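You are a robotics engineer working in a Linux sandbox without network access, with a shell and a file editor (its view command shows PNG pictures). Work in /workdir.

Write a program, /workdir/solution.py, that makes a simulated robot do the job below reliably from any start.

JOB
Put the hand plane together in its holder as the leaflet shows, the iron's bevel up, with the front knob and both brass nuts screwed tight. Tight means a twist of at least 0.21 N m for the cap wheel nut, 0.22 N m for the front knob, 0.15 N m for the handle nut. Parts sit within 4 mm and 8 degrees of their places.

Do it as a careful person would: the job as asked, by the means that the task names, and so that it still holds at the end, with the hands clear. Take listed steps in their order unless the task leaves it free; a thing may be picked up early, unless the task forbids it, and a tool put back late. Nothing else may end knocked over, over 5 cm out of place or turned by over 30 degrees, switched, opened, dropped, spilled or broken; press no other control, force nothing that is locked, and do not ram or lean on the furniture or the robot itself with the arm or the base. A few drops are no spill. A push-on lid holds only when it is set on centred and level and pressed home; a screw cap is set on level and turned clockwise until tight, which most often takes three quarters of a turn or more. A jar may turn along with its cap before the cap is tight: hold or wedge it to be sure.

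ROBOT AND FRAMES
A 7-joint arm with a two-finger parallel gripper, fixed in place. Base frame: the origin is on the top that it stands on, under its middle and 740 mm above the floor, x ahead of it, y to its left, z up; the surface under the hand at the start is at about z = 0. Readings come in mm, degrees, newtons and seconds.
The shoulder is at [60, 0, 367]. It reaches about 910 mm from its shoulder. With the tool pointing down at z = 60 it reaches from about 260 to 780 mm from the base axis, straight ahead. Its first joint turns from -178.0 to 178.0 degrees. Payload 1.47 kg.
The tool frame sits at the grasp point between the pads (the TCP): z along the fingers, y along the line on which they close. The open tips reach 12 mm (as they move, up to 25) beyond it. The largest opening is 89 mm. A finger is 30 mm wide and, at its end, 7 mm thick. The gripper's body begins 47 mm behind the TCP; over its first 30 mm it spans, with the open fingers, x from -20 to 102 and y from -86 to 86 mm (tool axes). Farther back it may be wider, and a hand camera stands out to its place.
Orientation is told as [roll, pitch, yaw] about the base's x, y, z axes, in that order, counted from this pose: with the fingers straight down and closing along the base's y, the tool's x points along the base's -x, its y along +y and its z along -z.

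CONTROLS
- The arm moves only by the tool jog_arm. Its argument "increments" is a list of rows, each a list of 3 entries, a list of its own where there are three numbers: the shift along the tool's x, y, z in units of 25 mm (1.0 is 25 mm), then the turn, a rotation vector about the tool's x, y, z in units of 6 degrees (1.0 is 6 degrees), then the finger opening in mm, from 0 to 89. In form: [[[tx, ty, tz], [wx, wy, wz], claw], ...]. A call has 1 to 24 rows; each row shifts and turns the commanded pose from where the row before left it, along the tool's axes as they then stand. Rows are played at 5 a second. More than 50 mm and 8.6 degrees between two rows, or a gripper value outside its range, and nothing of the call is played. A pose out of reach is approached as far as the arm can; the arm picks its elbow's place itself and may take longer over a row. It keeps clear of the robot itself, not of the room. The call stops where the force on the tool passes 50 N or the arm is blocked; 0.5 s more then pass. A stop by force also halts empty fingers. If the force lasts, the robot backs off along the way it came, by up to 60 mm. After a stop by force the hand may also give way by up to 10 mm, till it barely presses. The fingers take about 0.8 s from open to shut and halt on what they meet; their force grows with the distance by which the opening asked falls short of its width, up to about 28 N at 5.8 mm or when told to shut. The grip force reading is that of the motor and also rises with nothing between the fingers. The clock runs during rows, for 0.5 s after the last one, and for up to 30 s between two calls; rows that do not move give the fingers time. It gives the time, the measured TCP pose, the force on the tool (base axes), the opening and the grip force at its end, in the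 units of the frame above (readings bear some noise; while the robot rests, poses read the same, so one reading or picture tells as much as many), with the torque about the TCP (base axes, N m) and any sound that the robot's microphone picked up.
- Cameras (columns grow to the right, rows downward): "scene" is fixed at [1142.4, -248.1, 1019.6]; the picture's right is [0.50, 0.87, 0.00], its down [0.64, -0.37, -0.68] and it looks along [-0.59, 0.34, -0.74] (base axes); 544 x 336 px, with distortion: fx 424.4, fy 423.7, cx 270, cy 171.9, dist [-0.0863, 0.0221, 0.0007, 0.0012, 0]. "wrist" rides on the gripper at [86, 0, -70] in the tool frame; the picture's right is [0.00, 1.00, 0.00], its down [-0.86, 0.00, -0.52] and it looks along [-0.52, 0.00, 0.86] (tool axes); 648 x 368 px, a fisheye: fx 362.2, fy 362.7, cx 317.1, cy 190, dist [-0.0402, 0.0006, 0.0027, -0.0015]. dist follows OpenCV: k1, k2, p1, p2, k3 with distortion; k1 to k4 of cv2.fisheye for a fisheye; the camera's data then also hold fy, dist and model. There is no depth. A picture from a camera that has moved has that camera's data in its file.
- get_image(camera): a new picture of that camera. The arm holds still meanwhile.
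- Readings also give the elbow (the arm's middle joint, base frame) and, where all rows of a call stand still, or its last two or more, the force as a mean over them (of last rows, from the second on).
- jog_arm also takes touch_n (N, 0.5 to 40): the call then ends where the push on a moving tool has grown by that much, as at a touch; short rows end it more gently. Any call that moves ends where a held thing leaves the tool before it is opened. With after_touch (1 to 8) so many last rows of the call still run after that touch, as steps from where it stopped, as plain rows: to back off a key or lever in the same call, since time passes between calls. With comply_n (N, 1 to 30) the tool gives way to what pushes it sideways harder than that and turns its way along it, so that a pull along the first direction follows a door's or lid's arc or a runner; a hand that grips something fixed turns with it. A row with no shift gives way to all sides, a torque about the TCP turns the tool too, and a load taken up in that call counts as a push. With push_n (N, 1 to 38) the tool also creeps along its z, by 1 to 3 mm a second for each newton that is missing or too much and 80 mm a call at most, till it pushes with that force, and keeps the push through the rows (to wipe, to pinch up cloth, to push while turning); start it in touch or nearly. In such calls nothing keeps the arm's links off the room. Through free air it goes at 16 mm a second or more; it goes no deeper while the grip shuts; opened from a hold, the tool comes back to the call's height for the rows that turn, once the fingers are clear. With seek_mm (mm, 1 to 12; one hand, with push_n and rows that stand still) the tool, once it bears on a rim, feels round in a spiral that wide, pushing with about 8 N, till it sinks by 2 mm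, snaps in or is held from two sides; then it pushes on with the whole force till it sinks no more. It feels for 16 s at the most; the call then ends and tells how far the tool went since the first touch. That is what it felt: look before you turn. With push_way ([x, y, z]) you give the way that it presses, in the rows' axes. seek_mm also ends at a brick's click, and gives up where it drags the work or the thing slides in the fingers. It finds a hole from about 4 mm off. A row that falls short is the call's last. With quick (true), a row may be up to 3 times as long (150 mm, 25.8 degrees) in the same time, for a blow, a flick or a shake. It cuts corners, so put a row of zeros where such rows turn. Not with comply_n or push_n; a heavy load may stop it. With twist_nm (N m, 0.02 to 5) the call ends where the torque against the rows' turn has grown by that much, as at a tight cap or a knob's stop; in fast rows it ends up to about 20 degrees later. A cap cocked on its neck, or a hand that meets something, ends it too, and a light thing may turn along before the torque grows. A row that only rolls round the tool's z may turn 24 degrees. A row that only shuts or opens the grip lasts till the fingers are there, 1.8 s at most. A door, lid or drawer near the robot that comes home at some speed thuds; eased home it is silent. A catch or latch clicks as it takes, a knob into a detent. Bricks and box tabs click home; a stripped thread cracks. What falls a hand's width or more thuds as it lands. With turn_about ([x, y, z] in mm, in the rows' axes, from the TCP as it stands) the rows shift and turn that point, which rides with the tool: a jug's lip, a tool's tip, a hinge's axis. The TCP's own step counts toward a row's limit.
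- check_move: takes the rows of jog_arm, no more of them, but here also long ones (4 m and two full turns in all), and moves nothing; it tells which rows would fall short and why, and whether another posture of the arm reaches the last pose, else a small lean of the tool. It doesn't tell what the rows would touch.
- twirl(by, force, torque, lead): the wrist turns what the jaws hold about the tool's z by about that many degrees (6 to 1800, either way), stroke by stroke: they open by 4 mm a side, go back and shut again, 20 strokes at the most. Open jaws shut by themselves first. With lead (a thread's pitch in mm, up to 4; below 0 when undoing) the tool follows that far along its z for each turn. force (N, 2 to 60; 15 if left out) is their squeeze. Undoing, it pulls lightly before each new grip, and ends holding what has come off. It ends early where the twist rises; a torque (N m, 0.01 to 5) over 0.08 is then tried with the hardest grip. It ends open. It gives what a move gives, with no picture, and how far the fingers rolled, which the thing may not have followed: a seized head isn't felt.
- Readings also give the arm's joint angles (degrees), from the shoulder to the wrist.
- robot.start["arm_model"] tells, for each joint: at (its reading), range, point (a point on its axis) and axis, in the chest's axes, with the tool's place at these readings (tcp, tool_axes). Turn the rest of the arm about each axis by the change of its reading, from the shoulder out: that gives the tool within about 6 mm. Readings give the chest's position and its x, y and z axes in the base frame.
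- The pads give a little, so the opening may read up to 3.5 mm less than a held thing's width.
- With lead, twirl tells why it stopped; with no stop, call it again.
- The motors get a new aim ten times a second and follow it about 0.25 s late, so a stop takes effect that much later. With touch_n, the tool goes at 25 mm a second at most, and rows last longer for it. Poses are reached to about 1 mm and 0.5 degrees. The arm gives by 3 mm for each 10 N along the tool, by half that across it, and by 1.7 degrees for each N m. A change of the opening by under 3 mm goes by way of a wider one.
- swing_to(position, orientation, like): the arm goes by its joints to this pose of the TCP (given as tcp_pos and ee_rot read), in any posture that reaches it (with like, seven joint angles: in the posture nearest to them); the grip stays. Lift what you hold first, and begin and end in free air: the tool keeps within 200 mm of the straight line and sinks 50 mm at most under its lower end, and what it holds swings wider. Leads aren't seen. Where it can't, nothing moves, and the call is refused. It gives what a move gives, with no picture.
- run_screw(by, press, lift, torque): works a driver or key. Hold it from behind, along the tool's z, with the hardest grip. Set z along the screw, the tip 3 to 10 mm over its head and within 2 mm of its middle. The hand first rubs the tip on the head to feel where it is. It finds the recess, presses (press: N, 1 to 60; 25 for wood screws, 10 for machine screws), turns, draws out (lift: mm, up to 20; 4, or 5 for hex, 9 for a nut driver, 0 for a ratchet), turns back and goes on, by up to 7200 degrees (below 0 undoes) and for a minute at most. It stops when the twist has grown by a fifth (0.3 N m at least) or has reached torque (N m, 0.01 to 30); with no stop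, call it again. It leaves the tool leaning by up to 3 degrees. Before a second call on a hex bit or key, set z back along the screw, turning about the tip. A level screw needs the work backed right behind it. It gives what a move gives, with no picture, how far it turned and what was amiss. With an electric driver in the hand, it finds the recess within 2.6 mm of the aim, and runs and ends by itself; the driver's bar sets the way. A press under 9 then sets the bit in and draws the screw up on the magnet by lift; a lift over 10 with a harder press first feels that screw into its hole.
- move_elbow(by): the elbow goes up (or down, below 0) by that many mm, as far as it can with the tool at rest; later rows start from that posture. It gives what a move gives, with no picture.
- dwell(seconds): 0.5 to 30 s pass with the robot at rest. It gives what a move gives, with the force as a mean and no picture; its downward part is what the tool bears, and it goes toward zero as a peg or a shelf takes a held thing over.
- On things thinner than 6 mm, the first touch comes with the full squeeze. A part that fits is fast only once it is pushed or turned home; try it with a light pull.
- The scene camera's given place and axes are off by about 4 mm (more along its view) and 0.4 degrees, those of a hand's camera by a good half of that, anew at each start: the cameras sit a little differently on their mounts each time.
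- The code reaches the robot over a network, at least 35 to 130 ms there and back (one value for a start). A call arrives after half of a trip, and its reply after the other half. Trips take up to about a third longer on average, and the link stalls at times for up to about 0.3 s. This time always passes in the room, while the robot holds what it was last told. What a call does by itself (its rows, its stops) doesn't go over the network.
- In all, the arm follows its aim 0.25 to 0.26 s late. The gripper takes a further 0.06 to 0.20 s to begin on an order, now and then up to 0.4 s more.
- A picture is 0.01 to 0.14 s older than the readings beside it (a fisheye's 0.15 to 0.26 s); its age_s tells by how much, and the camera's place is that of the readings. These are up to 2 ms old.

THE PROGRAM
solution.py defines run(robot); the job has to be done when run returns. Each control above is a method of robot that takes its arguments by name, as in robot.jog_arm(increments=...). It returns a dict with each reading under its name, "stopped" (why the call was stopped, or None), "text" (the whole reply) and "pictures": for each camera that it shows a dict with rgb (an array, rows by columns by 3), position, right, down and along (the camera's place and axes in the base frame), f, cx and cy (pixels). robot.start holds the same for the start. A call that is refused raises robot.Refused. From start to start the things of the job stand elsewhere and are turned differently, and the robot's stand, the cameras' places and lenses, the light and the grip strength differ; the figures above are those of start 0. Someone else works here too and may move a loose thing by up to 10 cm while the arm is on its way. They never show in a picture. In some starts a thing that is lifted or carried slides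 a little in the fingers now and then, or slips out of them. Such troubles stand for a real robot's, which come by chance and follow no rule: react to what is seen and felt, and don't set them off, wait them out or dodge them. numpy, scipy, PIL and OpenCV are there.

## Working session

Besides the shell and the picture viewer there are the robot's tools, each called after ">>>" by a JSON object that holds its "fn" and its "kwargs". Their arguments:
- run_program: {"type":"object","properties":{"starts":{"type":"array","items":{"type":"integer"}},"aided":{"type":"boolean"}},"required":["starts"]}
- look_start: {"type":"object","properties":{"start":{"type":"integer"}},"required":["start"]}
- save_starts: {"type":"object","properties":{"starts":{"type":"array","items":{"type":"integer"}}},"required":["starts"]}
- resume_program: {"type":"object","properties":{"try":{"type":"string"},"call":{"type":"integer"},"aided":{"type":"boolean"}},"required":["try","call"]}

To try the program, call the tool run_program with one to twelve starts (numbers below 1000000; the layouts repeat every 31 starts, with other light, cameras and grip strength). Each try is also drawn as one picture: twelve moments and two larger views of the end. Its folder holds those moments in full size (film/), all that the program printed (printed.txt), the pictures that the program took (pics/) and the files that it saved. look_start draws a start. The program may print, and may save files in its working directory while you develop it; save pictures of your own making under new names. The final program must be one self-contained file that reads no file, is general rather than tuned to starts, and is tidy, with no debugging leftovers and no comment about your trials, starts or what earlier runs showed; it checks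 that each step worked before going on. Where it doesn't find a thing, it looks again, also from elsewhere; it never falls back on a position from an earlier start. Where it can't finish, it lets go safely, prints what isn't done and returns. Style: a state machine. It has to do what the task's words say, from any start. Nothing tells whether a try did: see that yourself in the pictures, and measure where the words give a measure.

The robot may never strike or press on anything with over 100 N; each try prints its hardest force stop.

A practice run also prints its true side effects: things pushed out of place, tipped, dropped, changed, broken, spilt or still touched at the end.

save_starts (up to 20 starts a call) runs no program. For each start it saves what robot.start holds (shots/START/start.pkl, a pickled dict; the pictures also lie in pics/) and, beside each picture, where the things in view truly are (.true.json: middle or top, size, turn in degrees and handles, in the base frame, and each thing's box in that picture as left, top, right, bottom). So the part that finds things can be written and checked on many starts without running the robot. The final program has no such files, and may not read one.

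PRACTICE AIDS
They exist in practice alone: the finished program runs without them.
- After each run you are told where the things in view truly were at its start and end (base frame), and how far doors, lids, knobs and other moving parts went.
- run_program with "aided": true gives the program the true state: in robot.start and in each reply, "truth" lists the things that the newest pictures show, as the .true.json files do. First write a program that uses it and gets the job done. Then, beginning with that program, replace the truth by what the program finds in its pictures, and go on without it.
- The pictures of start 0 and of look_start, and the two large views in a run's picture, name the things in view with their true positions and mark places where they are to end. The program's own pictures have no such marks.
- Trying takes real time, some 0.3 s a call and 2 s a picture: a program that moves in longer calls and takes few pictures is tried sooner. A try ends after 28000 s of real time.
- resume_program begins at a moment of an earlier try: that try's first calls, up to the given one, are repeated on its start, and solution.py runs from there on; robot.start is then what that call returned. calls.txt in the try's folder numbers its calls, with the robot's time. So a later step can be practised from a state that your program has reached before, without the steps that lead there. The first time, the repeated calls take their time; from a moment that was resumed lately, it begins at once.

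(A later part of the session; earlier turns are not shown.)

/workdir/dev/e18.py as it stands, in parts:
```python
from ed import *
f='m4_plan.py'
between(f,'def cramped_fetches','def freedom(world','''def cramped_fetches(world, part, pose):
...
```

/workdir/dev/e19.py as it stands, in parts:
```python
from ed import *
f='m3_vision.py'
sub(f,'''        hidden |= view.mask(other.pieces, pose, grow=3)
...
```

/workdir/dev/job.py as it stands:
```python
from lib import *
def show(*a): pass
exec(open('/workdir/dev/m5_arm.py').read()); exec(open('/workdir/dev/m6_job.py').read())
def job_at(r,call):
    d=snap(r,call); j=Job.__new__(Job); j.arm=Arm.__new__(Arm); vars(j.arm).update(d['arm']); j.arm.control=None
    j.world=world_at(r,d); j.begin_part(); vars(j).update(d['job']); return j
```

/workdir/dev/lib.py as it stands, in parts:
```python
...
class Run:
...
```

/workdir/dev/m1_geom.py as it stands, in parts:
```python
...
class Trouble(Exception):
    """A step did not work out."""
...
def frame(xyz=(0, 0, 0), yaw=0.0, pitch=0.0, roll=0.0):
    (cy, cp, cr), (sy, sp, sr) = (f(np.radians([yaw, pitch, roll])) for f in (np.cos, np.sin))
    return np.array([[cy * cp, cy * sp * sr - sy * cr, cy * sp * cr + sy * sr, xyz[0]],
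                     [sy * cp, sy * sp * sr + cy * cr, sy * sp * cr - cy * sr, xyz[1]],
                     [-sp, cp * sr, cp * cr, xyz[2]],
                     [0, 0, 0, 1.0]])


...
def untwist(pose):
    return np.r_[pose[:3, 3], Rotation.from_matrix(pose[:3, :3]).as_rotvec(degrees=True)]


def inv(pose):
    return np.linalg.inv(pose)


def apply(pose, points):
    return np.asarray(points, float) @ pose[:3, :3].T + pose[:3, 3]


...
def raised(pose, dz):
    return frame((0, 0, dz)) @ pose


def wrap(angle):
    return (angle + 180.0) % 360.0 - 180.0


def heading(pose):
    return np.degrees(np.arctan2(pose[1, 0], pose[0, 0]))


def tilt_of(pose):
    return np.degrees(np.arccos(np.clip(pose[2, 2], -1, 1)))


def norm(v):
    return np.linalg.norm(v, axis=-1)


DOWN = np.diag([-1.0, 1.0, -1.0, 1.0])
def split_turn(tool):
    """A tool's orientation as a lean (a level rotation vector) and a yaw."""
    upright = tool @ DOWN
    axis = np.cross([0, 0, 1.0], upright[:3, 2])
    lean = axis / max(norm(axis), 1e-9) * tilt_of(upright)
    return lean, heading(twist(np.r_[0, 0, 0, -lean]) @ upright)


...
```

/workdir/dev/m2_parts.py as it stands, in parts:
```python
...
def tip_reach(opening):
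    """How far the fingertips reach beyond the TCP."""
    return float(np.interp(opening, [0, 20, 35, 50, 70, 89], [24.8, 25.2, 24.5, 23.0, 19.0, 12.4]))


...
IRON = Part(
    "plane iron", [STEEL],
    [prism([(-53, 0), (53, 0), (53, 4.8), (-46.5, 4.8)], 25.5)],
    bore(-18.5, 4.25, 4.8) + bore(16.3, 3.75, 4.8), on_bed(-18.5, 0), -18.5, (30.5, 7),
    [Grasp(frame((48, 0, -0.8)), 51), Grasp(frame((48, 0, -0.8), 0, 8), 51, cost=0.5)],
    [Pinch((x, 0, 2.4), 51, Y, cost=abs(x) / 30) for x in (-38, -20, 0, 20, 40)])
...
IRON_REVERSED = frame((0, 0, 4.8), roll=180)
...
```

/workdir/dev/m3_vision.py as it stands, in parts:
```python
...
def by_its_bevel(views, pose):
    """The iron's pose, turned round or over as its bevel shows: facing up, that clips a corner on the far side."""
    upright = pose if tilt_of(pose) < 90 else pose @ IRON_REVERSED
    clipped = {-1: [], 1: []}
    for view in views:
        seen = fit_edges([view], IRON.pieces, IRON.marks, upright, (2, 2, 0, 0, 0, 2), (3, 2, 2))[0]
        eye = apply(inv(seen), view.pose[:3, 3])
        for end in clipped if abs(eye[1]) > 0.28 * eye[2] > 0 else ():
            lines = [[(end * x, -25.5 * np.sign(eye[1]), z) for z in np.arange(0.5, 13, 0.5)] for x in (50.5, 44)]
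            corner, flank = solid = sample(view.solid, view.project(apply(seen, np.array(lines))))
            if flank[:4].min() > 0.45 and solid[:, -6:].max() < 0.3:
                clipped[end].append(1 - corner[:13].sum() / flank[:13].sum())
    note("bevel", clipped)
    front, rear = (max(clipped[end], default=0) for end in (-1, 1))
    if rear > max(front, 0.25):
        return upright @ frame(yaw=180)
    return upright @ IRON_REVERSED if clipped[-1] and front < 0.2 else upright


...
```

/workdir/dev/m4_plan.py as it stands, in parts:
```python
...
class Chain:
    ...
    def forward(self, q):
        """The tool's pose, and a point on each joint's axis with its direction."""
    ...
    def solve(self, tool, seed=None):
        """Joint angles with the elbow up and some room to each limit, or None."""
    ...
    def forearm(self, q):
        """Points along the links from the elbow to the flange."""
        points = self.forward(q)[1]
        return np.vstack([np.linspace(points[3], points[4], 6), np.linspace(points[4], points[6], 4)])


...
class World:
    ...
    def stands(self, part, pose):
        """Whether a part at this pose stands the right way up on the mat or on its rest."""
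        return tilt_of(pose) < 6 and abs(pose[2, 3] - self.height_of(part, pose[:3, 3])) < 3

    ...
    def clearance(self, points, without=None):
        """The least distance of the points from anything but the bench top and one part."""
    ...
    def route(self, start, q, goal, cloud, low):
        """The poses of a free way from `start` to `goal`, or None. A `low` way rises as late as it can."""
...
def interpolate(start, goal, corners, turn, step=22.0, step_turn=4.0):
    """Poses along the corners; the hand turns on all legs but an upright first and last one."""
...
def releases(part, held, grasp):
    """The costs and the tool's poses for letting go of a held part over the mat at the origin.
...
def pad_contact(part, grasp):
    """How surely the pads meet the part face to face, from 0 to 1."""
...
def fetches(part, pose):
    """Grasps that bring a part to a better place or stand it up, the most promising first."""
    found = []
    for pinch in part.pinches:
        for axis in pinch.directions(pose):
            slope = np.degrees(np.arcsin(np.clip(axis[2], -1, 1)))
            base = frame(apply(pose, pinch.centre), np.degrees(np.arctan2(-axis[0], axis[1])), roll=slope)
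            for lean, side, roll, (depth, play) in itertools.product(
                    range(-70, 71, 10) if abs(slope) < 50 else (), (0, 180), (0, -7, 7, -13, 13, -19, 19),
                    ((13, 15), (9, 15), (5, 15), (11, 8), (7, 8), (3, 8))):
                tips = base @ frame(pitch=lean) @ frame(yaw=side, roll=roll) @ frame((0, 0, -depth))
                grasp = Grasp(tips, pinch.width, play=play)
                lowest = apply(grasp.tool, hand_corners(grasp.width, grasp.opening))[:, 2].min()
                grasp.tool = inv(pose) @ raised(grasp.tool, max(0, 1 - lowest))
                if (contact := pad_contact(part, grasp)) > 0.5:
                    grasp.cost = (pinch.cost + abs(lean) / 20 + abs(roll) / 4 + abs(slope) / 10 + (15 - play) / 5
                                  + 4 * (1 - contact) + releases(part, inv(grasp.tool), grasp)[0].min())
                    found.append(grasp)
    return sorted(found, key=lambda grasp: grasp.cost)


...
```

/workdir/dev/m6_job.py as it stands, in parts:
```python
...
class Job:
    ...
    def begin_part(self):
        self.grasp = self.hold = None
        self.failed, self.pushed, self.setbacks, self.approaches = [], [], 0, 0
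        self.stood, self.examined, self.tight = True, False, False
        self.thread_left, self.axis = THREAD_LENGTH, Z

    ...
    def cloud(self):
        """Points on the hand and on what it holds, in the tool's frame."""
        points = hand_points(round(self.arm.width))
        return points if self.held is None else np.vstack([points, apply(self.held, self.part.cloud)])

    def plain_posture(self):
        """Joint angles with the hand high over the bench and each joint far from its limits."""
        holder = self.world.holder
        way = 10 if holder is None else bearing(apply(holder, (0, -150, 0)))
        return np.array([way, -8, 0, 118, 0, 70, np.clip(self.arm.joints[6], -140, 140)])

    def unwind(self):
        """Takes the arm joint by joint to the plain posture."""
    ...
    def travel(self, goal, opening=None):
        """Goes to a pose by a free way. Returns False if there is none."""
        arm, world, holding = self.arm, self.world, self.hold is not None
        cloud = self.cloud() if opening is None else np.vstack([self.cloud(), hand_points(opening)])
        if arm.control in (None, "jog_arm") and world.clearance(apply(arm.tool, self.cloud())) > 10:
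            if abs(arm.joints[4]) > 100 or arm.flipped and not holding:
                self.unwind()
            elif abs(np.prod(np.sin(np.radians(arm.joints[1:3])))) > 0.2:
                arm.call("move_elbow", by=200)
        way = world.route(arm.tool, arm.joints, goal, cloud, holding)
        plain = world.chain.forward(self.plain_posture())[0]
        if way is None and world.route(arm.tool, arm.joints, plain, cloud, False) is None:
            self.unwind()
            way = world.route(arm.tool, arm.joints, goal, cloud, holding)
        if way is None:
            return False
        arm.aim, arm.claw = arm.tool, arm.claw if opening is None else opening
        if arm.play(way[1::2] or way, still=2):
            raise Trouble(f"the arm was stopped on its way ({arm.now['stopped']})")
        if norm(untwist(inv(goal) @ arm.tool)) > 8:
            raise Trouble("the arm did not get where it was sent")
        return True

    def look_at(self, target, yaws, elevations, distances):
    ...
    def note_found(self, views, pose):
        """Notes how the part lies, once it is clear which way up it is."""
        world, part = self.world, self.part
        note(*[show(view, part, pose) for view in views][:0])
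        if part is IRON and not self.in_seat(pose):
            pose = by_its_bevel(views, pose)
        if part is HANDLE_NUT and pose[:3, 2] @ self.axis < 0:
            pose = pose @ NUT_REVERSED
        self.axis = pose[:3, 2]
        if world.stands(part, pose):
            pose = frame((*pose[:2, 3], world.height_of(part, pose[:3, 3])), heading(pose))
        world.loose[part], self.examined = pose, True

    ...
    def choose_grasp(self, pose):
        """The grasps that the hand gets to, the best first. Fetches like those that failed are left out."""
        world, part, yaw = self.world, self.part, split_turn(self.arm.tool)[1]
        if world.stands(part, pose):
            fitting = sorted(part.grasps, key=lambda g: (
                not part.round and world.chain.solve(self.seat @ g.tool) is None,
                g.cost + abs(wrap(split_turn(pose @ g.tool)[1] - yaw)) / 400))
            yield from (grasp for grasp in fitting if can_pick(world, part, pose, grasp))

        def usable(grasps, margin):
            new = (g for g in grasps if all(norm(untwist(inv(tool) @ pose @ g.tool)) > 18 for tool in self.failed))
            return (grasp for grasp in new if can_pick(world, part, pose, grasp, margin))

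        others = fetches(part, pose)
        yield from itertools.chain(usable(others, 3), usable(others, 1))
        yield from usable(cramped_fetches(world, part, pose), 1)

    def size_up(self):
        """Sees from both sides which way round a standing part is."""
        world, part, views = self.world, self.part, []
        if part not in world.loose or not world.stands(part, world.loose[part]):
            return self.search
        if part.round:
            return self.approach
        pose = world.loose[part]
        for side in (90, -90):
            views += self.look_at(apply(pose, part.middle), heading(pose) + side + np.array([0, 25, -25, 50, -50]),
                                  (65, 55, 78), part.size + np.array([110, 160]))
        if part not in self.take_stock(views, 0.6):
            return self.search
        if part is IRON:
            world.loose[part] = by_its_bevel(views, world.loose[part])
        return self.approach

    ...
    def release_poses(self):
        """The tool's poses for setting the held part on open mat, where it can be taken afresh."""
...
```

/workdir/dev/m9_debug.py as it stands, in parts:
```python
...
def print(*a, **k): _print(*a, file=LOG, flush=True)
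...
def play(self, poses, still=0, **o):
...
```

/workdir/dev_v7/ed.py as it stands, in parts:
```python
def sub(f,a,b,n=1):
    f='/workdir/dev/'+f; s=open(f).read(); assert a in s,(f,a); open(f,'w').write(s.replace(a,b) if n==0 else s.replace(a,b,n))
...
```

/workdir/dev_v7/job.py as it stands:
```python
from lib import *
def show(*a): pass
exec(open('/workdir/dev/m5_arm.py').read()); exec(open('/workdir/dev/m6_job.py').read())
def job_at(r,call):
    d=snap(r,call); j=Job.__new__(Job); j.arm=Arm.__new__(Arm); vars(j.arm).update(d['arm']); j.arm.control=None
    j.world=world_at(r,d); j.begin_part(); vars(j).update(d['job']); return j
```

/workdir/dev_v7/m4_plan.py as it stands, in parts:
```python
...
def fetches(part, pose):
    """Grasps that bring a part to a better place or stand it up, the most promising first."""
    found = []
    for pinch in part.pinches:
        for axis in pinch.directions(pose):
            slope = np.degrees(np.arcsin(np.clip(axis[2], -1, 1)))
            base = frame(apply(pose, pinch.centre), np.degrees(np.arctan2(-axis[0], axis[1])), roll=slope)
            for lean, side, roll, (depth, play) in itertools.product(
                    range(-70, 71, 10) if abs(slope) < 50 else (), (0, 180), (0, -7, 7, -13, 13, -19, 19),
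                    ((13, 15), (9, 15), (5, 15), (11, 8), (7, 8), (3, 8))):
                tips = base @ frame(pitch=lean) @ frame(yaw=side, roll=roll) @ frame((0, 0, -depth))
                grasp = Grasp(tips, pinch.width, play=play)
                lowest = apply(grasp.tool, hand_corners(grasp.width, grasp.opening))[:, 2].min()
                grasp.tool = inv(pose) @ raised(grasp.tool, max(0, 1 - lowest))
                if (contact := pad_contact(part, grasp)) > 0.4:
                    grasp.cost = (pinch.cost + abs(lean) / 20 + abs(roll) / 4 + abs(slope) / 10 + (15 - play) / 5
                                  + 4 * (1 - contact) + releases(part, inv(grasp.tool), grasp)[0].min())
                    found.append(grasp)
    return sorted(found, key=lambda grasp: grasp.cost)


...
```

View /workdir/pics/o.png

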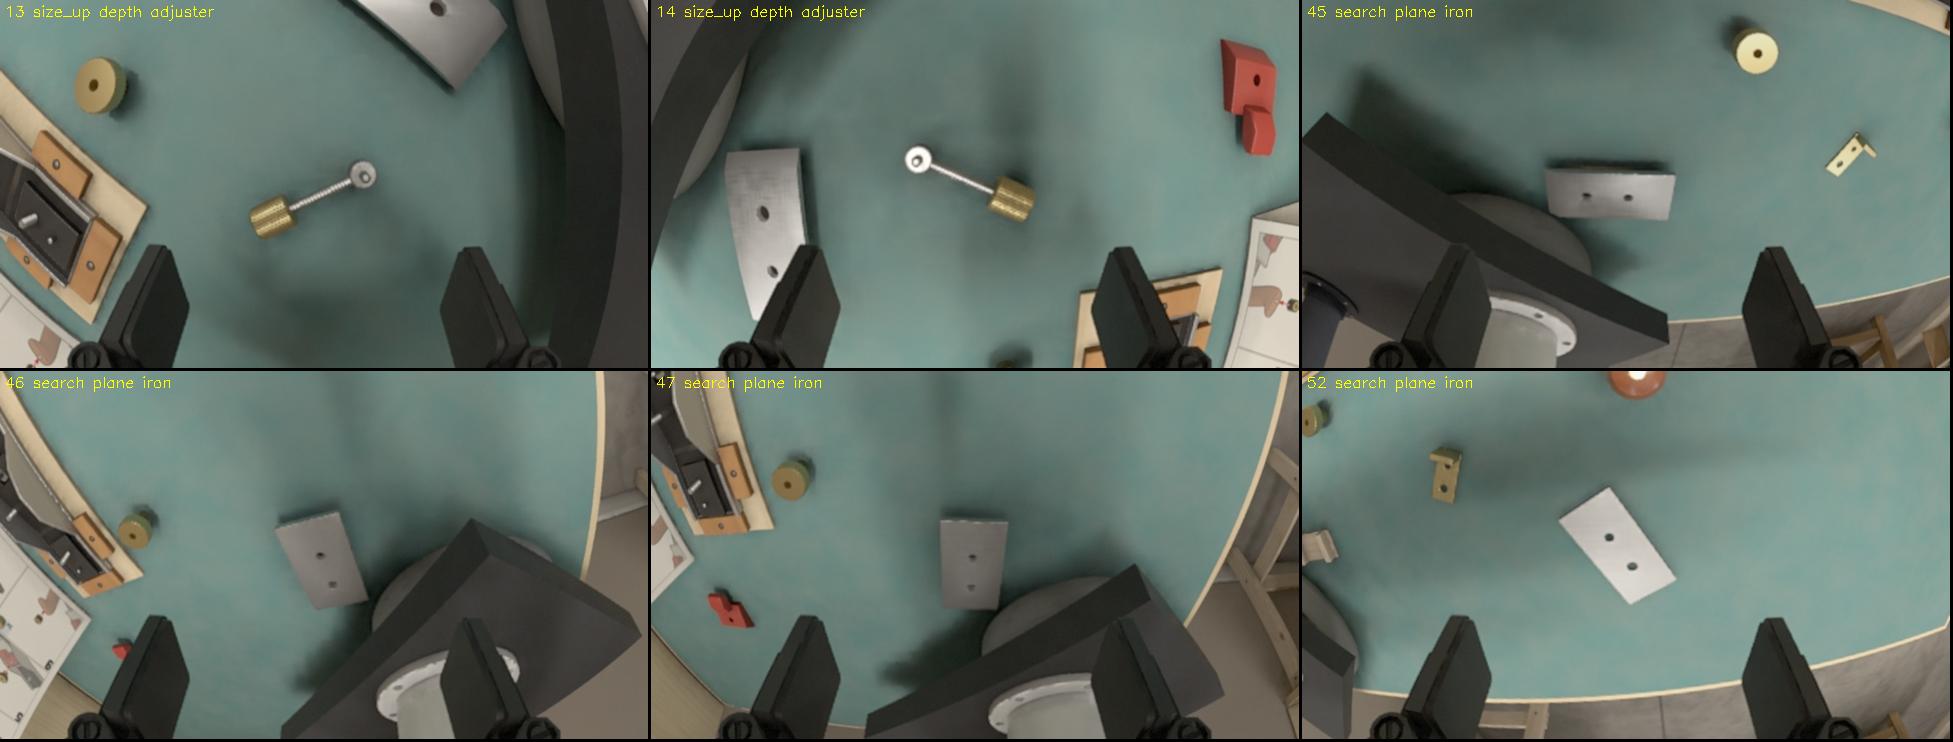

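```bash
cd /workdir; python3 - <<'E'
import glob,re
for f in sorted(glob.glob('runs/04*/log.txt')):
    tr=None; st=None
    for l in open(f):
        if l.startswith('['): st=l.split(']')[1].strip()
        if 'truth plane iron' in l: tr=l.strip()[17:]
        if l.startswith('   bevel'):
            s=re.sub(r'np.float32\(([-0-9.e]+)\)',lambda m:'%.2f'%float(m.group(1)),l.strip())
            if '044_start106' in f and ' 180 ' in tr: continue
            print(f[5:17],st[:8],tr,s)
E
```

```text
042_start101 size_up  [151.0, 268.0, 16.0] 1.0 0 [14.0, 19.0] bevel {-1: [0.49, 0.66], 1: [0.10, 0.05]}
042_start101 search p [262.0, 297.0, 12.0] 12.0 10 [0.0, 24.0] bevel {-1: [0.62, 0.73, 0.60], 1: [0.05]}
042_start101 search p [452.0, -10.0, 3.0] 41.0 0 [0.0, 5.0] bevel {-1: [0.75, 0.71], 1: [0.09, -0.02]}
042_start102 size_up  [261.0, 142.0, 16.0] -34.0 0 [14.0, 19.0] bevel {-1: [0.74], 1: [0.01]}
042_start102 search p [297.0, 173.0, 3.0] -27.0 0 [0.0, 5.0] bevel {-1: [0.63], 1: [0.11, 0.02]}
042_start102 search p [297.0, 173.0, 3.0] -27.0 0 [0.0, 5.0] bevel {-1: [0.69], 1: [-0.02, 0.07, 0.10]}
042_start102 search p [297.0, 173.0, 3.0] -27.0 0 [0.0, 5.0] bevel {-1: [0.63], 1: [0.09, 0.10]}
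042_start102 search p [297.0, 173.0, 3.0] -27.0 0 [0.0, 5.0] bevel {-1: [0.63], 1: [0.11, 0.07]}
042_start102 search p [297.0, 173.0, 3.0] -27.0 0 [0.0, 5.0] bevel {-1: [0.63], 1: [-0.06, 0.05]}
042_start102 search p [297.0, 173.0, 3.0] -27.0 0 [0.0, 5.0] bevel {-1: [0.68], 1: [0.10, 0.10]}
042_start102 search p [297.0, 173.0, 3.0] -27.0 0 [0.0, 5.0] bevel {-1: [0.66], 1: [0.02, 0.07]}
042_start102 search p [297.0, 173.0, 3.0] -27.0 0 [0.0, 5.0] bevel {-1: [0.62], 1: [0.01, 0.05]}
042_start102 search p [297.0, 173.0, 3.0] -27.0 0 [0.0, 5.0] bevel {-1: [0.59], 1: [0.05, 0.02]}
042_start102 search p [297.0, 173.0, 3.0] -27.0 0 [0.0, 5.0] bevel {-1: [0.69], 1: [0.02, -0.01, 0.23]}
042_start102 search p [297.0, 173.0, 3.0] -27.0 0 [0.0, 5.0] bevel {-1: [0.66], 1: [0.05, 0.03, 0.14]}
042_start102 search p [297.0, 173.0, 3.0] -27.0 0 [0.0, 5.0] bevel {-1: [0.62], 1: [0.13, 0.08]}
042_start102 search p [297.0, 173.0, 3.0] -27.0 0 [0.0, 5.0] bevel {-1: [0.61], 1: [-0.01, 0.06]}
042_start102 search p [297.0, 173.0, 3.0] -27.0 0 [0.0, 5.0] bevel {-1: [0.65], 1: [0.05, 0.06]}
042_start102 search p [297.0, 173.0, 3.0] -27.0 0 [0.0, 5.0] bevel {-1: [0.66], 1: [0.13, 0.06]}
042_start102 search p [297.0, 173.0, 3.0] -27.0 0 [0.0, 5.0] bevel {-1: [0.60], 1: [0.07, 0.07]}
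042_start102 search p [297.0, 173.0, 3.0] -27.0 0 [0.0, 5.0] bevel {-1: [0.66], 1: [0.04, 0.10, 0.10]}
042_start102 search p [297.0, 173.0, 3.0] -27.0 0 [0.0, 5.0] bevel {-1: [0.63], 1: [-0.01, 0.11]}
042_start102 search p [297.0, 173.0, 3.0] -27.0 0 [0.0, 5.0] bevel {-1: [0.56], 1: [0.13, 0.07]}
042_start102 search p [297.0, 173.0, 3.0] -27.0 0 [0.0, 5.0] bevel {-1: [0.64], 1: [0.07, 0.09]}
042_start102 search p [297.0, 173.0, 3.0] -27.0 0 [0.0, 5.0] bevel {-1: [0.66], 1: [0.06, -0.01]}
042_start102 search p [297.0, 173.0, 3.0] -27.0 0 [0.0, 5.0] bevel {-1: [0.62], 1: [0.08, 0.06]}
042_start102 search p [297.0, 173.0, 3.0] -27.0 0 [0.0, 5.0] bevel {-1: [0.66], 1: [-0.07, 0.05, 0.17]}
042_start102 search p [297.0, 173.0, 3.0] -27.0 0 [0.0, 5.0] bevel {-1: [0.66], 1: [-0.07, -0.00]}
042_start102 search p [297.0, 173.0, 3.0] -27.0 0 [0.0, 5.0] bevel {-1: [0.63], 1: [0.03, -0.02]}
042_start102 search p [297.0, 173.0, 3.0] -27.0 0 [0.0, 5.0] bevel {-1: [0.58], 1: [0.10, 0.07]}
042_start102 search p [297.0, 173.0, 3.0] -27.0 0 [0.0, 5.0] bevel {-1: [0.61], 1: [-0.01, 0.02]}
042_start102 search p [297.0, 173.0, 3.0] -27.0 0 [0.0, 5.0] bevel {-1: [0.68], 1: [0.05, 0.08]}
042_start102 search p [297.0, 173.0, 3.0] -27.0 0 [0.0, 5.0] bevel {-1: [0.66], 1: [0.07, 0.05]}
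042_start102 search p [297.0, 173.0, 3.0] -27.0 0 [0.0, 5.0] bevel {-1: [0.57], 1: [-0.07, -0.01]}
042_start103 size_up  [138.0, 522.0, 16.0] -103.0 0 [14.0, 19.0] bevel {-1: [0.64, 0.70], 1: [-0.01, 0.01]}
042_start103 search p [174.0, 489.0, 9.0] -107.0 16 [0.0, 19.0] bevel {-1: [0.67], 1: [0.05]}
042_start103 search p [163.0, 492.0, 9.0] -106.0 16 [0.0, 19.0] bevel {-1: [0.61], 1: [-0.01]}
042_start103 search p [155.0, 494.0, 3.0] -107.0 0 [0.0, 5.0] bevel {-1: [0.71], 1: [0.11, 0.09, 0.00]}
042_start103 search p [155.0, 494.0, 3.0] -107.0 0 [0.0, 5.0] bevel {-1: [0.59], 1: [0.04, -0.03]}
042_start104 size_up  [205.0, 115.0, 16.0] 29.0 0 [14.0, 19.0] bevel {-1: [0.48], 1: [0.07]}
042_start104 size_up  [531.0, -35.0, 3.0] 29.0 0 [0.0, 5.0] bevel {-1: [0.65, 0.69], 1: [0.03, 0.05]}
042_start104 search p [573.0, 200.0, 17.0] -122.0 14 [0.0, 33.0] bevel {-1: [], 1: [0.01, -0.02, -0.04, 0.10]}
042_start104 search p [529.0, -35.0, 3.0] -122.0 0 [0.0, 5.0] bevel {-1: [0.64, 0.66], 1: [0.02, 0.03]}
042_start104 search p [542.0, -126.0, 3.0] -121.0 0 [0.0, 5.0] bevel {-1: [0.64, 0.65], 1: [0.02, 0.04]}
042_start105 size_up  [185.0, 214.0, 16.0] -4.0 0 [14.0, 19.0] bevel {-1: [0.79, 0.52], 1: [-0.03, -0.02]}
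042_start105 search p [317.0, 241.0, 10.0] -12.0 7 [0.0, 20.0] bevel {-1: [0.60, 0.69, 0.62], 1: [0.03]}
042_start105 search p [532.0, -59.0, 3.0] 18.0 0 [0.0, 5.0] bevel {-1: [0.76, 0.72], 1: [-0.01, -0.01]}
042_start106 search p [180.0, -12.0, 16.0] -48.0 0 [14.0, 19.0] bevel {-1: [], 1: [0.03]}
042_start106 size_up  [383.0, -325.0, 3.0] -18.0 0 [0.0, 5.0] bevel {-1: [0.46, 0.55], 1: [0.02, 0.02]}
042_start106 search p [469.0, -107.0, 10.0] -145.0 8 [0.0, 20.0] bevel {-1: [-0.57], 1: [0.11, 0.02, 0.03, -0.00]}
042_start106 search p [414.0, -323.0, 3.0] 62.0 180 [0.0, 5.0] bevel {-1: [-0.02, 0.07], 1: [-0.07, 0.03]}
042_start106 search p [397.0, -347.0, 3.0] 15.0 0 [0.0, 5.0] bevel {-1: [0.66, 0.52], 1: [0.07, 0.02]}
042_start107 size_up  [125.0, 329.0, 16.0] 3.0 0 [14.0, 19.0] bevel {-1: [0.53, 0.73], 1: [0.02, 0.03]}
042_start107 search p [215.0, 350.0, 3.0] 0.0 0 [0.0, 5.0] bevel {-1: [0.58, 0.51, 0.59], 1: [0.04, 0.01, 0.04]}
042_start108 size_up  [275.0, 218.0, 16.0] 2.0 0 [14.0, 19.0] bevel {-1: [0.57, 0.82], 1: [0.04, 0.01]}
042_start108 search p [393.0, 316.0, 22.0] -29.0 26 [0.0, 43.0] bevel {-1: [], 1: [0.00, -0.10]}
042_start108 search p [501.0, 190.0, 3.0] -23.0 0 [0.0, 5.0] bevel {-1: [0.61, 0.75], 1: [0.02, 0.05]}
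042_start110 size_up  [271.0, 297.0, 16.0] -8.0 0 [14.0, 19.0] bevel {-1: [0.66, 0.72], 1: [0.02, 0.03]}
042_start110 search p [409.0, 333.0, 11.0] 0.0 19 [0.0, 21.0] bevel {-1: [0.58, 0.61, 0.72], 1: [0.12, 0.08, 0.00]}
042_start110 search p [466.0, 323.0, 6.0] -1.0 7 [0.0, 12.0] bevel {-1: [0.69], 1: [0.03]}
042_start110 search p [507.0, 309.0, 3.0] 2.0 0 [0.0, 5.0] bevel {-1: [0.65, 0.50], 1: [-0.01, 0.03]}
042_start110 size_up  [409.0, 65.0, 3.0] 32.0 0 [0.0, 5.0] bevel {-1: [0.73, 0.56], 1: [0.03, -0.02]}
042_start111 size_up  [263.0, 162.0, 16.0] -1.0 0 [14.0, 19.0] bevel {-1: [0.67, 0.73], 1: [-0.01, 0.02]}
042_start111 search p [357.0, 283.0, 11.0] -6.0 19 [0.0, 21.0] bevel {-1: [0.52, 0.51, 0.50], 1: [-0.03, 0.01, 0.02]}
042_start111 search p [382.0, 269.0, 6.0] -18.0 5 [0.0, 12.0] bevel {-1: [0.65], 1: [0.03]}
042_start111 search p [380.0, 272.0, 6.0] -10.0 6 [0.0, 12.0] bevel {-1: [], 1: []}
042_start111 search p [426.0, 269.0, 3.0] 0.0 0 [0.0, 5.0] bevel {-1: [0.67], 1: []}
042_start99/ size_up  [21.0, 273.0, 16.0] -13.0 0 [14.0, 19.0] bevel {-1: [0.53, 0.49], 1: [-0.00, -0.04]}
042_start99/ size_up  [530.0, 13.0, 3.0] -12.0 0 [0.0, 5.0] bevel {-1: [0.56, 0.53], 1: [-0.02, -0.03]}
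042_start99/ size_up  [530.0, 14.0, 3.0] 18.0 0 [0.0, 5.0] bevel {-1: [0.65, 0.53], 1: [0.01, 0.02]}
042_start99/ search p [552.0, 204.0, 3.0] -180.0 180 [0.0, 5.0] bevel {-1: [0.05], 1: [-0.02, -0.33]}
042_start99/ search p [529.0, 92.0, 3.0] -88.0 180 [0.0, 5.0] bevel {-1: [0.07, 0.04], 1: [0.04, 0.03]}
042_start99/ search p [528.0, 68.0, 3.0] -87.0 180 [0.0, 5.0] bevel {-1: [0.12, 0.03], 1: [0.03, 0.06]}
042_start99/ search p [526.0, 26.0, 3.0] 82.0 0 [0.0, 5.0] bevel {-1: [0.46, 0.53], 1: [0.05, 0.03]}
044_start102 size_up  [261.0, 142.0, 16.0] -34.0 0 [14.0, 19.0] bevel {-1: [0.68, 0.78], 1: [0.01, 0.11]}
044_start102 search p [444.0, 283.0, 10.0] 3.0 18 [0.0, 21.0] bevel {-1: [0.57, 0.60], 1: [0.02, 0.03]}
044_start102 search p [410.0, -10.0, 3.0] 34.0 0 [0.0, 5.0] bevel {-1: [0.56, 0.70], 1: [0.15, -0.05]}
044_start103 size_up  [138.0, 522.0, 16.0] -103.0 0 [14.0, 19.0] bevel {-1: [0.67, 0.64], 1: [-0.01, -0.05]}
044_start103 search p [148.0, 481.0, 3.0] -145.0 0 [0.0, 5.0] bevel {-1: [0.78, 0.58], 1: [0.02, 0.02]}
044_start106 search p [180.0, -12.0, 16.0] -48.0 0 [14.0, 19.0] bevel {-1: [-0.02], 1: []}
044_start109 size_up  [214.0, 155.0, 16.0] -6.0 0 [14.0, 19.0] bevel {-1: [0.74], 1: [0.02]}
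044_start109 search p [301.0, 249.0, 3.0] -1.0 0 [0.0, 5.0] bevel {-1: [0.68, 0.52], 1: [0.01, 0.03]}
044_start109 search p [371.0, 173.0, 3.0] -118.0 0 [0.0, 5.0] bevel {-1: [0.72, 0.66], 1: [0.02, 0.05]}
044_start111 size_up  [263.0, 162.0, 16.0] -1.0 0 [14.0, 19.0] bevel {-1: [0.62, 0.74], 1: [0.02, 0.06]}
044_start111 search p [342.0, 315.0, 17.0] 14.0 15 [0.0, 34.0] bevel {-1: [0.47, 0.59, 0.39], 1: [-0.02]}
044_start111 search p [531.0, 93.0, 3.0] 45.0 0 [0.0, 5.0] bevel {-1: [0.72, 0.69], 1: [0.05, -0.04]}
044_start112 size_up  [237.0, 297.0, 16.0] 39.0 0 [14.0, 19.0] bevel {-1: [0.58, 0.73], 1: [0.05, -0.02]}
044_start112 search p [270.0, 294.0, 11.0] 24.0 20 [0.0, 22.0] bevel {-1: [0.61, 0.70], 1: [-0.01, 0.14]}
044_start112 search p [360.0, 238.0, 3.0] -6.0 0 [0.0, 5.0] bevel {-1: [0.50, 0.53], 1: [0.00, 0.05]}
044_start113 size_up  [613.0, 352.0, 16.0] -134.0 0 [14.0, 19.0] bevel {-1: [0.58, 0.61], 1: [0.02, 0.01]}
044_start113 search p [602.0, 262.0, 3.0] -134.0 0 [0.0, 5.0] bevel {-1: [0.60, 0.52], 1: [0.07, 0.04]}
044_start114 size_up  [234.0, 207.0, 16.0] -3.0 0 [14.0, 19.0] bevel {-1: [0.70, 0.65], 1: [-0.04, 0.03]}
044_start114 search p [278.0, 266.0, 3.0] -2.0 0 [0.0, 5.0] bevel {-1: [0.62, 0.64], 1: [-0.00, 0.06]}
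044_start115 size_up  [194.0, 115.0, 16.0] 30.0 0 [14.0, 19.0] bevel {-1: [0.79], 1: [-0.02]}
044_start115 size_up  [520.0, 39.0, 3.0] 30.0 0 [0.0, 5.0] bevel {-1: [0.55, 0.59], 1: [0.05, 0.00]}
044_start115 search p [453.0, 300.0, 18.0] -94.0 17 [0.0, 36.0] bevel {-1: [], 1: [-0.04, 0.02, 0.06, -0.01]}
044_start115 search p [550.0, 65.0, 3.0] -93.0 0 [0.0, 5.0] bevel {-1: [0.58, 0.62], 1: [-0.01, 0.06]}
044_start115 search p [551.0, 63.0, 3.0] -95.0 0 [0.0, 5.0] bevel {-1: [0.56, 0.70], 1: [0.05, 0.03]}
044_start116 size_up  [699.0, 303.0, 16.0] -138.0 0 [14.0, 19.0] bevel {-1: [0.54, 0.61], 1: [0.01, 0.02]}
044_start116 search p [653.0, 221.0, 3.0] -163.0 0 [0.0, 5.0] bevel {-1: [0.57, 0.60, 0.59], 1: [0.05, 0.26, -0.05, 0.09]}
044_start116 search p [744.0, 198.0, 3.0] -154.0 0 [0.0, 5.0] bevel {-1: [0.67, 0.64], 1: [0.05, 0.01]}
044_start99/ size_up  [21.0, 273.0, 16.0] -13.0 0 [14.0, 19.0] bevel {-1: [0.62, 0.46], 1: [-0.11, 0.03]}
044_start99/ size_up  [530.0, 13.0, 3.0] -43.0 0 [0.0, 5.0] bevel {-1: [0.70, 0.68], 1: [0.07, -0.00]}
044_start99/ search p [531.0, 8.0, 3.0] -58.0 0 [0.0, 5.0] bevel {-1: [0.53, 0.69], 1: [-0.03, 0.01]}
044_start99/ search p [565.0, -80.0, 3.0] -58.0 0 [0.0, 5.0] bevel {-1: [0.47, 0.68], 1: [0.01]}
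```

```bash
cd /workdir; grep -v "hypothesis\|^   stock\|truth-held" runs/044_start117/log.txt | cut -c1-220 | sed -n 1,70p; for s in 99 113; do grep -v "hypothesis\|^   stock\|truth-held" runs/044_start$s/log.txt | cut -c1-250 | grep -B8 -A6 "steps farther" | head -30; done
```

```text
[0 t=0 v0] find_holder depth adjuster
   holder 0.85 leaflet 0.95 [31.75 94.92  0.    0.    0.   -8.  ]
[3 t=1 v1] survey depth adjuster
[10 t=18 v4] calibrate depth adjuster
   calibrated 6 3 33 [ 1.36 -0.42 -3.24 -0.12 -0.3  -0.01] [450.06 249.88] -0.02
   studs 0.89 -0.01
[33 t=66 v13] size_up depth adjuster
      truth depth adjuster [268.0, 161.0, 10.0] 44.0 0 [0.0, 21.0]
[38 t=77 v15] approach depth adjuster
   grasp False w 18 lean 12.19 cost 2.66 stood True
   located [267.43 160.64] 44.23 0.74
[41 t=86 v16] pick depth adjuster
   located [267.59 160.7 ] 43.84 0.80
   gripped 18.10 27.60 [0.4, -0.1, 0.0] [-0.57 -0.29  0.2   0.13  0.08 -0.17]
      truth depth adjuster [267.0, 161.0, 10.0] 45.0 0 [0.0, 21.0]
   lifted 18.10 [-0.3, 1.0, -0.7]
[49 t=97 v18] put_down depth adjuster
   hold 0.00 0.00 match 1.00 width 18.10 gap 33.83
   TROUBLE put_down depth adjuster there is no room to set it down
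depth adjuster: there is no room to set it down
[51 t=99 v19] recover depth adjuster
[52 t=130 v19] put_down depth adjuster
   hold 0.00 0.00 match 1.01 width 18.10 gap 33.42
   TROUBLE put_down depth adjuster there is no room to set it down
depth adjuster: there is no room to set it down
[53 t=130 v20] recover depth adjuster
[54 t=161 v20] put_down depth adjuster
   hold 0.00 0.00 match 0.99 width 18.10 gap 33.42
   TROUBLE put_down depth adjuster there is no room to set it down
depth adjuster: there is no room to set it down
[55 t=161 v21] recover depth adjuster
[56 t=192 v21] put_down depth adjuster
   hold 0.00 0.00 match 0.99 width 18.10 gap 33.42
   TROUBLE put_down depth adjuster there is no room to set it down
depth adjuster: there is no room to set it down
[57 t=192 v22] recover depth adjuster
[58 t=223 v22] put_down depth adjuster
   hold 0.25 0.00 match 1.00 width 18.10 gap 33.21
   TROUBLE put_down depth adjuster there is no room to set it down
depth adjuster: there is no room to set it down
[59 t=223 v23] recover depth adjuster
[60 t=254 v23] put_down depth adjuster
   hold 0.25 0.00 match 0.97 width 18.10 gap 33.21
   TROUBLE put_down depth adjuster there is no room to set it down
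depth adjuster: there is no room to set it down
[61 t=254 v24] recover depth adjuster
[62 t=285 v24] put_down depth adjuster
   hold 0.25 0.00 match 0.97 width 18.10 gap 33.21
   TROUBLE put_down depth adjuster there is no room to set it down
depth adjuster: there is no room to set it down
[63 t=285 v25] recover depth adjuster
[64 t=316 v25] put_down depth adjuster
   hold 0.25 0.00 match 0.96 width 18.10 gap 33.21
   TROUBLE put_down depth adjuster there is no room to set it down
depth adjuster: there is no room to set it down
[65 t=316 v26] recover depth adjuster
[66 t=347 v26] put_down depth adjuster
   hold 0.25 0.00 match 0.94 width 18.10 gap 33.21
   TROUBLE put_down depth adjuster there is no room to set it down
depth adjuster: there is no room to set it down
[67 t=347 v27] recover depth adjuster
[68 t=378 v27] put_down depth adjuster
   hold 0.25 0.00 match 0.94 width 18.10 gap 33.21
   TROUBLE put_down depth adjuster there is no room to set it down
END calls 69 t 377.9 pictures 28 cpu 1721
FITTED 0 troubles 10
   grasp True w 24 lean 6.00 cost 0.00 stood True
   located [532.54  42.11] -33.33 0.98
[351 t=703 v88] pick lever cap
   located [532.35  42.37] -33.44 0.91
   gripped 23.90 27.70 [0.8, 0.1, 0.0] [-0.15 -0.43 -0.24  0.09  0.2   0.06]
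   lifted 0.00 [0.7, 0.4, -0.6]
[358 t=712 v90] carry lever cap
    #360 stopped stopped in row 1: the held thing left the tool; the commanded pose is now the measured one
   TROUBLE carry lever cap row 1 steps farther than a row can; nothing moved
lever cap: row 1 steps farther than a row can; nothing moved
[361 t=715 v90] recover lever cap
[362 t=716 v90] put_down lever cap
   hold -21.25 10.65 match 0.53 width 12.00 gap -1.87
    #367 stopped stopped in row 6: the force on the tool changed by
   put down [-0.9   0.02  0.33  0.1  -0.15  0.  ] tilt 0.17 low -0.95
[370 t=727 v91] size_up lever cap
[594 t=1107 v145] approach cap wheel nut
   grasp True w 30 lean 0.00 cost 0.00 stood True
[596 t=1112 v145] pick cap wheel nut
   located [517.2  176.82] 124.15 0.91
   gripped 29.60 27.90 [0.1, 0.3, 0.1] [-0.22  0.24  0.33  0.2  -0.2  -0.05]
   lifted 29.60 [-0.1, -0.1, -1.7]
[606 t=1124 v147] carry cap wheel nut
    #607 stopped stopped in row 11: the held thing left the tool; the commanded pose is now the measured one
   TROUBLE carry cap wheel nut row 1 steps farther than a row can; nothing moved
cap wheel nut: row 1 steps farther than a row can; nothing moved
[608 t=1127 v147] recover cap wheel nut
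[609 t=1128 v147] put_down cap wheel nut
   hold 0.00 0.00 match 0.06 width 12.10 gap 37.70
   put down [ 0.06  0.02  4.    0.2  -0.   -0.1 ] tilt 0.20 low -4.02
[616 t=1137 v148] size_up cap wheel nut
[616 t=1137 v148] approach cap wheel nut
```

```bash
cd /workdir/dev; cat > t51.py <<'E'
from job import *
r=Run('44.117')
j=job_at(r,49); w=j.world; a=j.arm
print('tool',a.tool[:3,3],split_turn(a.tool),'q',a.now['joint angles'],'clear',w.clearance(apply(a.tool,j.cloud())))
print('links',w.clearance(w.chain.forearm(a.joints)),w.chain.forearm(a.joints)[:,2].min())
for k,p in w.loose.items(): print(k.name,p[:3,3].round())
print('holder',w.holder[:3,3],heading(w.holder))
t=time.time(); n=0
for tool in j.release_poses():
    n+=1
    if n<6 or n%10==0:
        goal=raised(tool,30)
        print(n,tool[:3,3],split_turn(tool),w.chain.solve(goal),w.route(a.tool,a.joints,goal,j.cloud(),True) is not None,time.time()-t)
    if n>25: break
plain=w.chain.forward(j.plain_posture())[0]
print('plain',plain[:3,3],split_turn(plain),w.route(a.tool,a.joints,plain,j.cloud(),False) is not None)
E
python3 t51.py
```

```text
tool [283.4 172.3  76. ] (array([12.18, -2.2 ,  0.  ]), np.float64(-135.3629178271479)) q [105.1, 15.4, -56.4, 161.5, 94.1, 18.7, -86.3] clear 42.28824721440084
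links 116.45252513640771 222.39636750237622
front knob [584.  59.  -0.]
plane iron [209.  33.  14.]
lever cap [177. 323.   0.]
mouth lever [323.  13.  -0.]
plane handle [462.  61.   0.]
handle nut [614.   7.   0.]
cap wheel nut [345. 131.  -0.]
iron's rest [209.  34.   0.]
holder [450.06 249.88   0.  ] -0.019122707848794756
1 [526.09 -72.91  30.48] (array([12.03, -2.32,  0.  ]), np.float64(-135.3629178271479)) [-24.32  31.34  12.1  126.51  14.79  24.07 -72.14] False 2.1297051906585693
2 [517.81 -66.48  30.48] (array([11.58,  4.  , -0.  ]), np.float64(-105.36291782714788)) [-20.12  31.91   8.54 123.15  11.13  32.19 -97.03] False 4.233506679534912
3 [530.03 -82.62  30.48] (array([ 9.26, -8.02,  0.  ]), np.float64(-165.36291782714787)) [-26.39  30.67  14.1  130.57  15.42  14.53 -43.93] False 6.268413305282593
4 [507.43 -65.05  30.48] (array([ 8.02,  9.26, -0.  ]), np.float64(-75.36291782714788)) [ -14.92   32.09    4.51  121.36    6.11   37.42 -120.71] False 8.38238787651062
5 [497.72 -68.99  30.48] (array([ 2.32, 12.03, -0.  ]), np.float64(-45.362917827147875)) [  -9.36   31.6     0.28  121.75    0.38   38.9  -144.07] False 10.782800197601318
10 [517.81 -91.48  30.48] (array([11.58,  4.  , -0.  ]), np.float64(-105.36291782714788)) [-22.56  32.6    8.06 121.66  10.44  33.43 -99.23] False 12.98298978805542
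20 [519.02 -90.05  31.03] (array([ 7.49,  8.29, -0.  ]), np.float64(-105.3629178271479)) [-16.82  33.53   3.95 118.53   5.16  37.93 -92.33] False 15.443152904510498
plain [481.92 107.98 373.41] (array([ 0.,  0., -0.]), np.float64(-79.33654349591069)) True
```

```bash
cd /workdir/dev; cat > t51.py <<'E'
from job import *
r=Run('44.117')
for c in (49,52,60):
    j=job_at(r,c); print(j.arm.now['joint angles'])
j=job_at(r,52); w=j.world; a=j.arm
tool=next(j.release_poses()); goal=raised(tool,30)
pq=j.plain_posture(); plain=w.chain.forward(pq)[0]
print('from plain',w.route(plain,pq,goal,j.cloud(),True) is not None)
q=a.joints; q_goal=w.chain.solve(goal)
turn = wrap(split_turn(goal)[1] - split_turn(a.tool)[1])
expected = (q_goal[0] + q_goal[2] - q[0] - q[2]) - (q_goal[6] - q[6]); print(turn,expected)
A,B=a.tool[:3,3],goal[:3,3]
poses=interpolate(a.tool,goal,[A,np.r_[A[:2],200],np.r_[B[:2],200],B],turn)
for p in poses:
    s=w.chain.solve(p,q); print(p[:3,3].round(),None if s is None else s.round())
    if s is None: break
    q=s
E
python3 t51.py
```

```text
[105.1, 15.4, -56.4, 161.5, 94.1, 18.7, -86.3]
[89.4, 11.5, -41.4, 161.2, 93.2, 13.8, -87.4]
[89.4, 11.5, -41.4, 161.2, 93.2, 13.8, -87.4]
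from plain True
0.0 -75.49383616026643
[284. 172.  96.] [ 82.   2. -35. 166.  73.   8. -70.]
[284. 172. 117.] [ 66.  -8. -27. 172.  37.   7. -41.]
[284. 172. 138.] None
```

```bash
cd /workdir/dev; cp -r /workdir/dev /workdir/dev_v8 2>/dev/null; cat ed.py; cat build.py
python3 - <<'E'
from ed import *
sub('m6_job.py','''        way = world.route(arm.tool, arm.joints, goal, cloud, holding)
        plain = world.chain.forward(self.plain_posture())[0]
        if way is None and world.route(arm.tool, arm.joints, plain, cloud, False) is None:
            self.unwind()
            way = world.route(arm.tool, arm.joints, goal, cloud, holding)
        if way is None:
            return False
        arm.aim, arm.claw = arm.tool, arm.claw if opening is None else opening
        if arm.play(way[1::2] or way, still=2):
            raise Trouble(f"the arm was stopped on its way ({arm.now['stopped']})")
        if norm(untwist(inv(goal) @ arm.tool)) > 8:
            raise Trouble("the arm did not get where it was sent")
        return True
''','''
        def way_to(pose, low=holding):
            return world.route(arm.tool, arm.joints, pose, cloud, low)

        way, home = way_to(goal), world.chain.forward(self.plain_posture())[0]
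        if not way and world.route(home, self.plain_posture(), goal, cloud, holding):
            if detour := way_to(home, False):
                self.follow(detour)
            if not (way := way_to(goal)):
                self.unwind()
                way = way_to(goal)
        if way:
            arm.claw = arm.claw if opening is None else opening
            self.follow(way)
        return bool(way)

    def follow(self, way):
        arm = self.arm
        arm.aim = arm.tool
        if arm.play(way[1::2] or way, still=2):
            raise Trouble(f"the arm was stopped on its way ({arm.now['stopped']})")
        if norm(untwist(inv(way[-1]) @ arm.tool)) > 8:
            raise Trouble("the arm did not get where it was sent")
''')
sub('m3_vision.py','''    """The iron's pose, turned round or over as its bevel shows: facing up, that clips a corner on the far side."""
''','''    """The iron's pose, turned round or over as its bevel shows, and whether the views left that in doubt.

    Facing up, the bevel clips a corner on the far side.
    """
''')
sub('m3_vision.py','''    front, rear = (max(clipped[end], default=0) for end in (-1, 1))
    if rear > max(front, 0.25):
        return upright @ frame(yaw=180)
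    return upright @ IRON_REVERSED if clipped[-1] and front < 0.2 else upright
''','''    front, rear = (max(clipped[end], default=-1) for end in (-1, 1))
    if max(front, rear) > 0.3:
        return upright @ frame(yaw=180 * (rear > front)), False
    if min(front, rear) > -0.15 and max(front, rear) < 0.2:
        return upright @ IRON_REVERSED, False
    return upright @ frame(yaw=180 * (front > rear)), True
''')
sub('m6_job.py','''            pose = by_its_bevel(views, pose)
''','''            pose, self.doubt = by_its_bevel(views, pose)
''')
sub('m6_job.py','''            world.loose[part] = by_its_bevel(views, world.loose[part])
''','''            world.loose[part], self.doubt = by_its_bevel(views, world.loose[part])
''')
sub('m6_job.py','''        self.stood, self.examined, self.tight = True, False, False
''','''        self.stood, self.examined, self.doubt, self.tight = True, False, False, False
''')
sub('m6_job.py','''        """The grasps that the hand gets to, the best first. Fetches like those that failed are left out."""
        world, part, yaw = self.world, self.part, split_turn(self.arm.tool)[1]
        if world.stands(part, pose):
''','''        """The grasps that the hand gets to, the best first. Fetches like those that failed are left out.

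        A part of which it is in doubt which way round it lies is fetched, to be seen better on open mat.
        """
        world, part, yaw = self.world, self.part, split_turn(self.arm.tool)[1]
        if world.stands(part, pose) and not (self.doubt and self.approaches < 6):
''')
sub('m4_plan.py','''if (contact := pad_contact(part, grasp)) > 0.5:''','''if (contact := pad_contact(part, grasp)) > 0.4:''')
E
cat > t52.py <<'E'
from job import *
r=Run('44.106')
j=job_at(r,205); w=j.world
pose=w.loose[IRON]
t=time.time()
for g in itertools.islice(j.choose_grasp(pose),6):
    c,turns=releases(IRON,inv(g.tool),g); T=turns[c.argmin()]
    print('lean',round(tilt_of(pose@g.tool@DOWN)),'at',(g.tool@frame((0,0,tip_reach(g.width))))[:3,3],'cost',round(g.cost,1),'contact',round(pad_contact(IRON,g),2),'release tilt',round(tilt_of(T@inv(g.tool))),'lean',round(tilt_of(T@DOWN)),time.time()-t)
E
python3 t52.py
```

```text
def sub(f,a,b,n=1):
    f='/workdir/dev/'+f; s=open(f).read(); assert a in s,(f,a); open(f,'w').write(s.replace(a,b) if n==0 else s.replace(a,b,n))
def between(f,a,b,new):
    """replace from the start of a up to (not incl.) b"""
    f='/workdir/dev/'+f; s=open(f).read(); i=s.index(a); j=s.index(b,i) if b else len(s); open(f,'w').write(s[:i]+new+s[j:])
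#!/usr/bin/env python3
"""build.py [stop=STATE] [resume=RUN:CALL] [exp=file] | final"""
import sys,glob,pickle,base64,zlib,re
A=dict(a.split('=',1) if '=' in a else (a,1) for a in sys.argv[1:])
src=''.join(open(f).read() for f in sorted(glob.glob('/workdir/dev/m[1-8]_*.py')))
if 'final' in A:
    src=re.sub(r'(?m)^ *(note|show)\(.*\n','',src)
else:
    src+=open('/workdir/dev/m9_debug.py').read()
    src+='STOP=%r\n'%A.get('stop')
    src+='FAST=%r\nMAXT=%d\n'%('fast' in A,int(A.get('maxt',99)))
    src+='DROP=%s\nDROP_PARTS=%s\nSEED=%s\n'%(A.get('drop'),'[%s]'%A['parts'] if 'parts' in A else None,A.get('seed',0))
    src+='AT=%d\n'%int(A.get('at',0))
    if 'resume' in A:
        r,c=A['resume'].split(':'); r,st=(r.split('.')+['*'])[:2]; d=pickle.load(open(glob.glob('/workdir/runs/%03d_start%s/dbg.pkl'%(int(r),st))[0],'rb'))
        import io
        class Un(pickle.Unpickler):
            def persistent_load(s,k): return type('T',(),{})
        rec=[dict(d['views'][i],truth=None) for i in Un(io.BytesIO(d['snaps'][int(c)])).load().get('record',[])]
        import cv2
        for v in rec: v['picture']=dict(v['picture'],rgb=cv2.imencode('.jpg',cv2.imdecode(v['picture']['rgb'],1),[1,97,cv2.IMWRITE_JPEG_SAMPLING_FACTOR,cv2.IMWRITE_JPEG_SAMPLING_FACTOR_444])[1])
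        src+='RESUME=(%d,%r,%r)\n'%(int(c),base64.b64encode(zlib.compress(d['snaps'][int(c)])).decode(),base64.b64encode(pickle.dumps(rec)).decode())
    else: src+='RESUME=None\n'
    if 'exp' in A: src+=open('/workdir/dev/'+A['exp']).read()
compile(src,'solution.py','exec')
open('/workdir/solution.py','w').write(src); print('built',len(src.splitlines()),'lines')
lean 20 at [-16.93   0.19  -1.87] cost 32.9 contact 0.41 release tilt 90 lean 70 0.9107794761657715
lean 20 at [-16.93   0.19  -1.87] cost 33.4 contact 0.41 release tilt 92 lean 69 0.9293644428253174
lean 10 at [2.25 0.22 0.63] cost 34.2 contact 0.43 release tilt 100 lean 70 0.9478907585144043
lean 10 at [1.56 0.16 0.63] cost 34.2 contact 0.43 release tilt 100 lean 70 0.9662003517150879
lean 10 at [0.87 0.1  0.63] cost 34.3 contact 0.41 release tilt 100 lean 70 0.9846928119659424
lean 10 at [-17.75   0.22   0.66] cost 34.8 contact 0.44 release tilt 100 lean 70 1.0030574798583984
```

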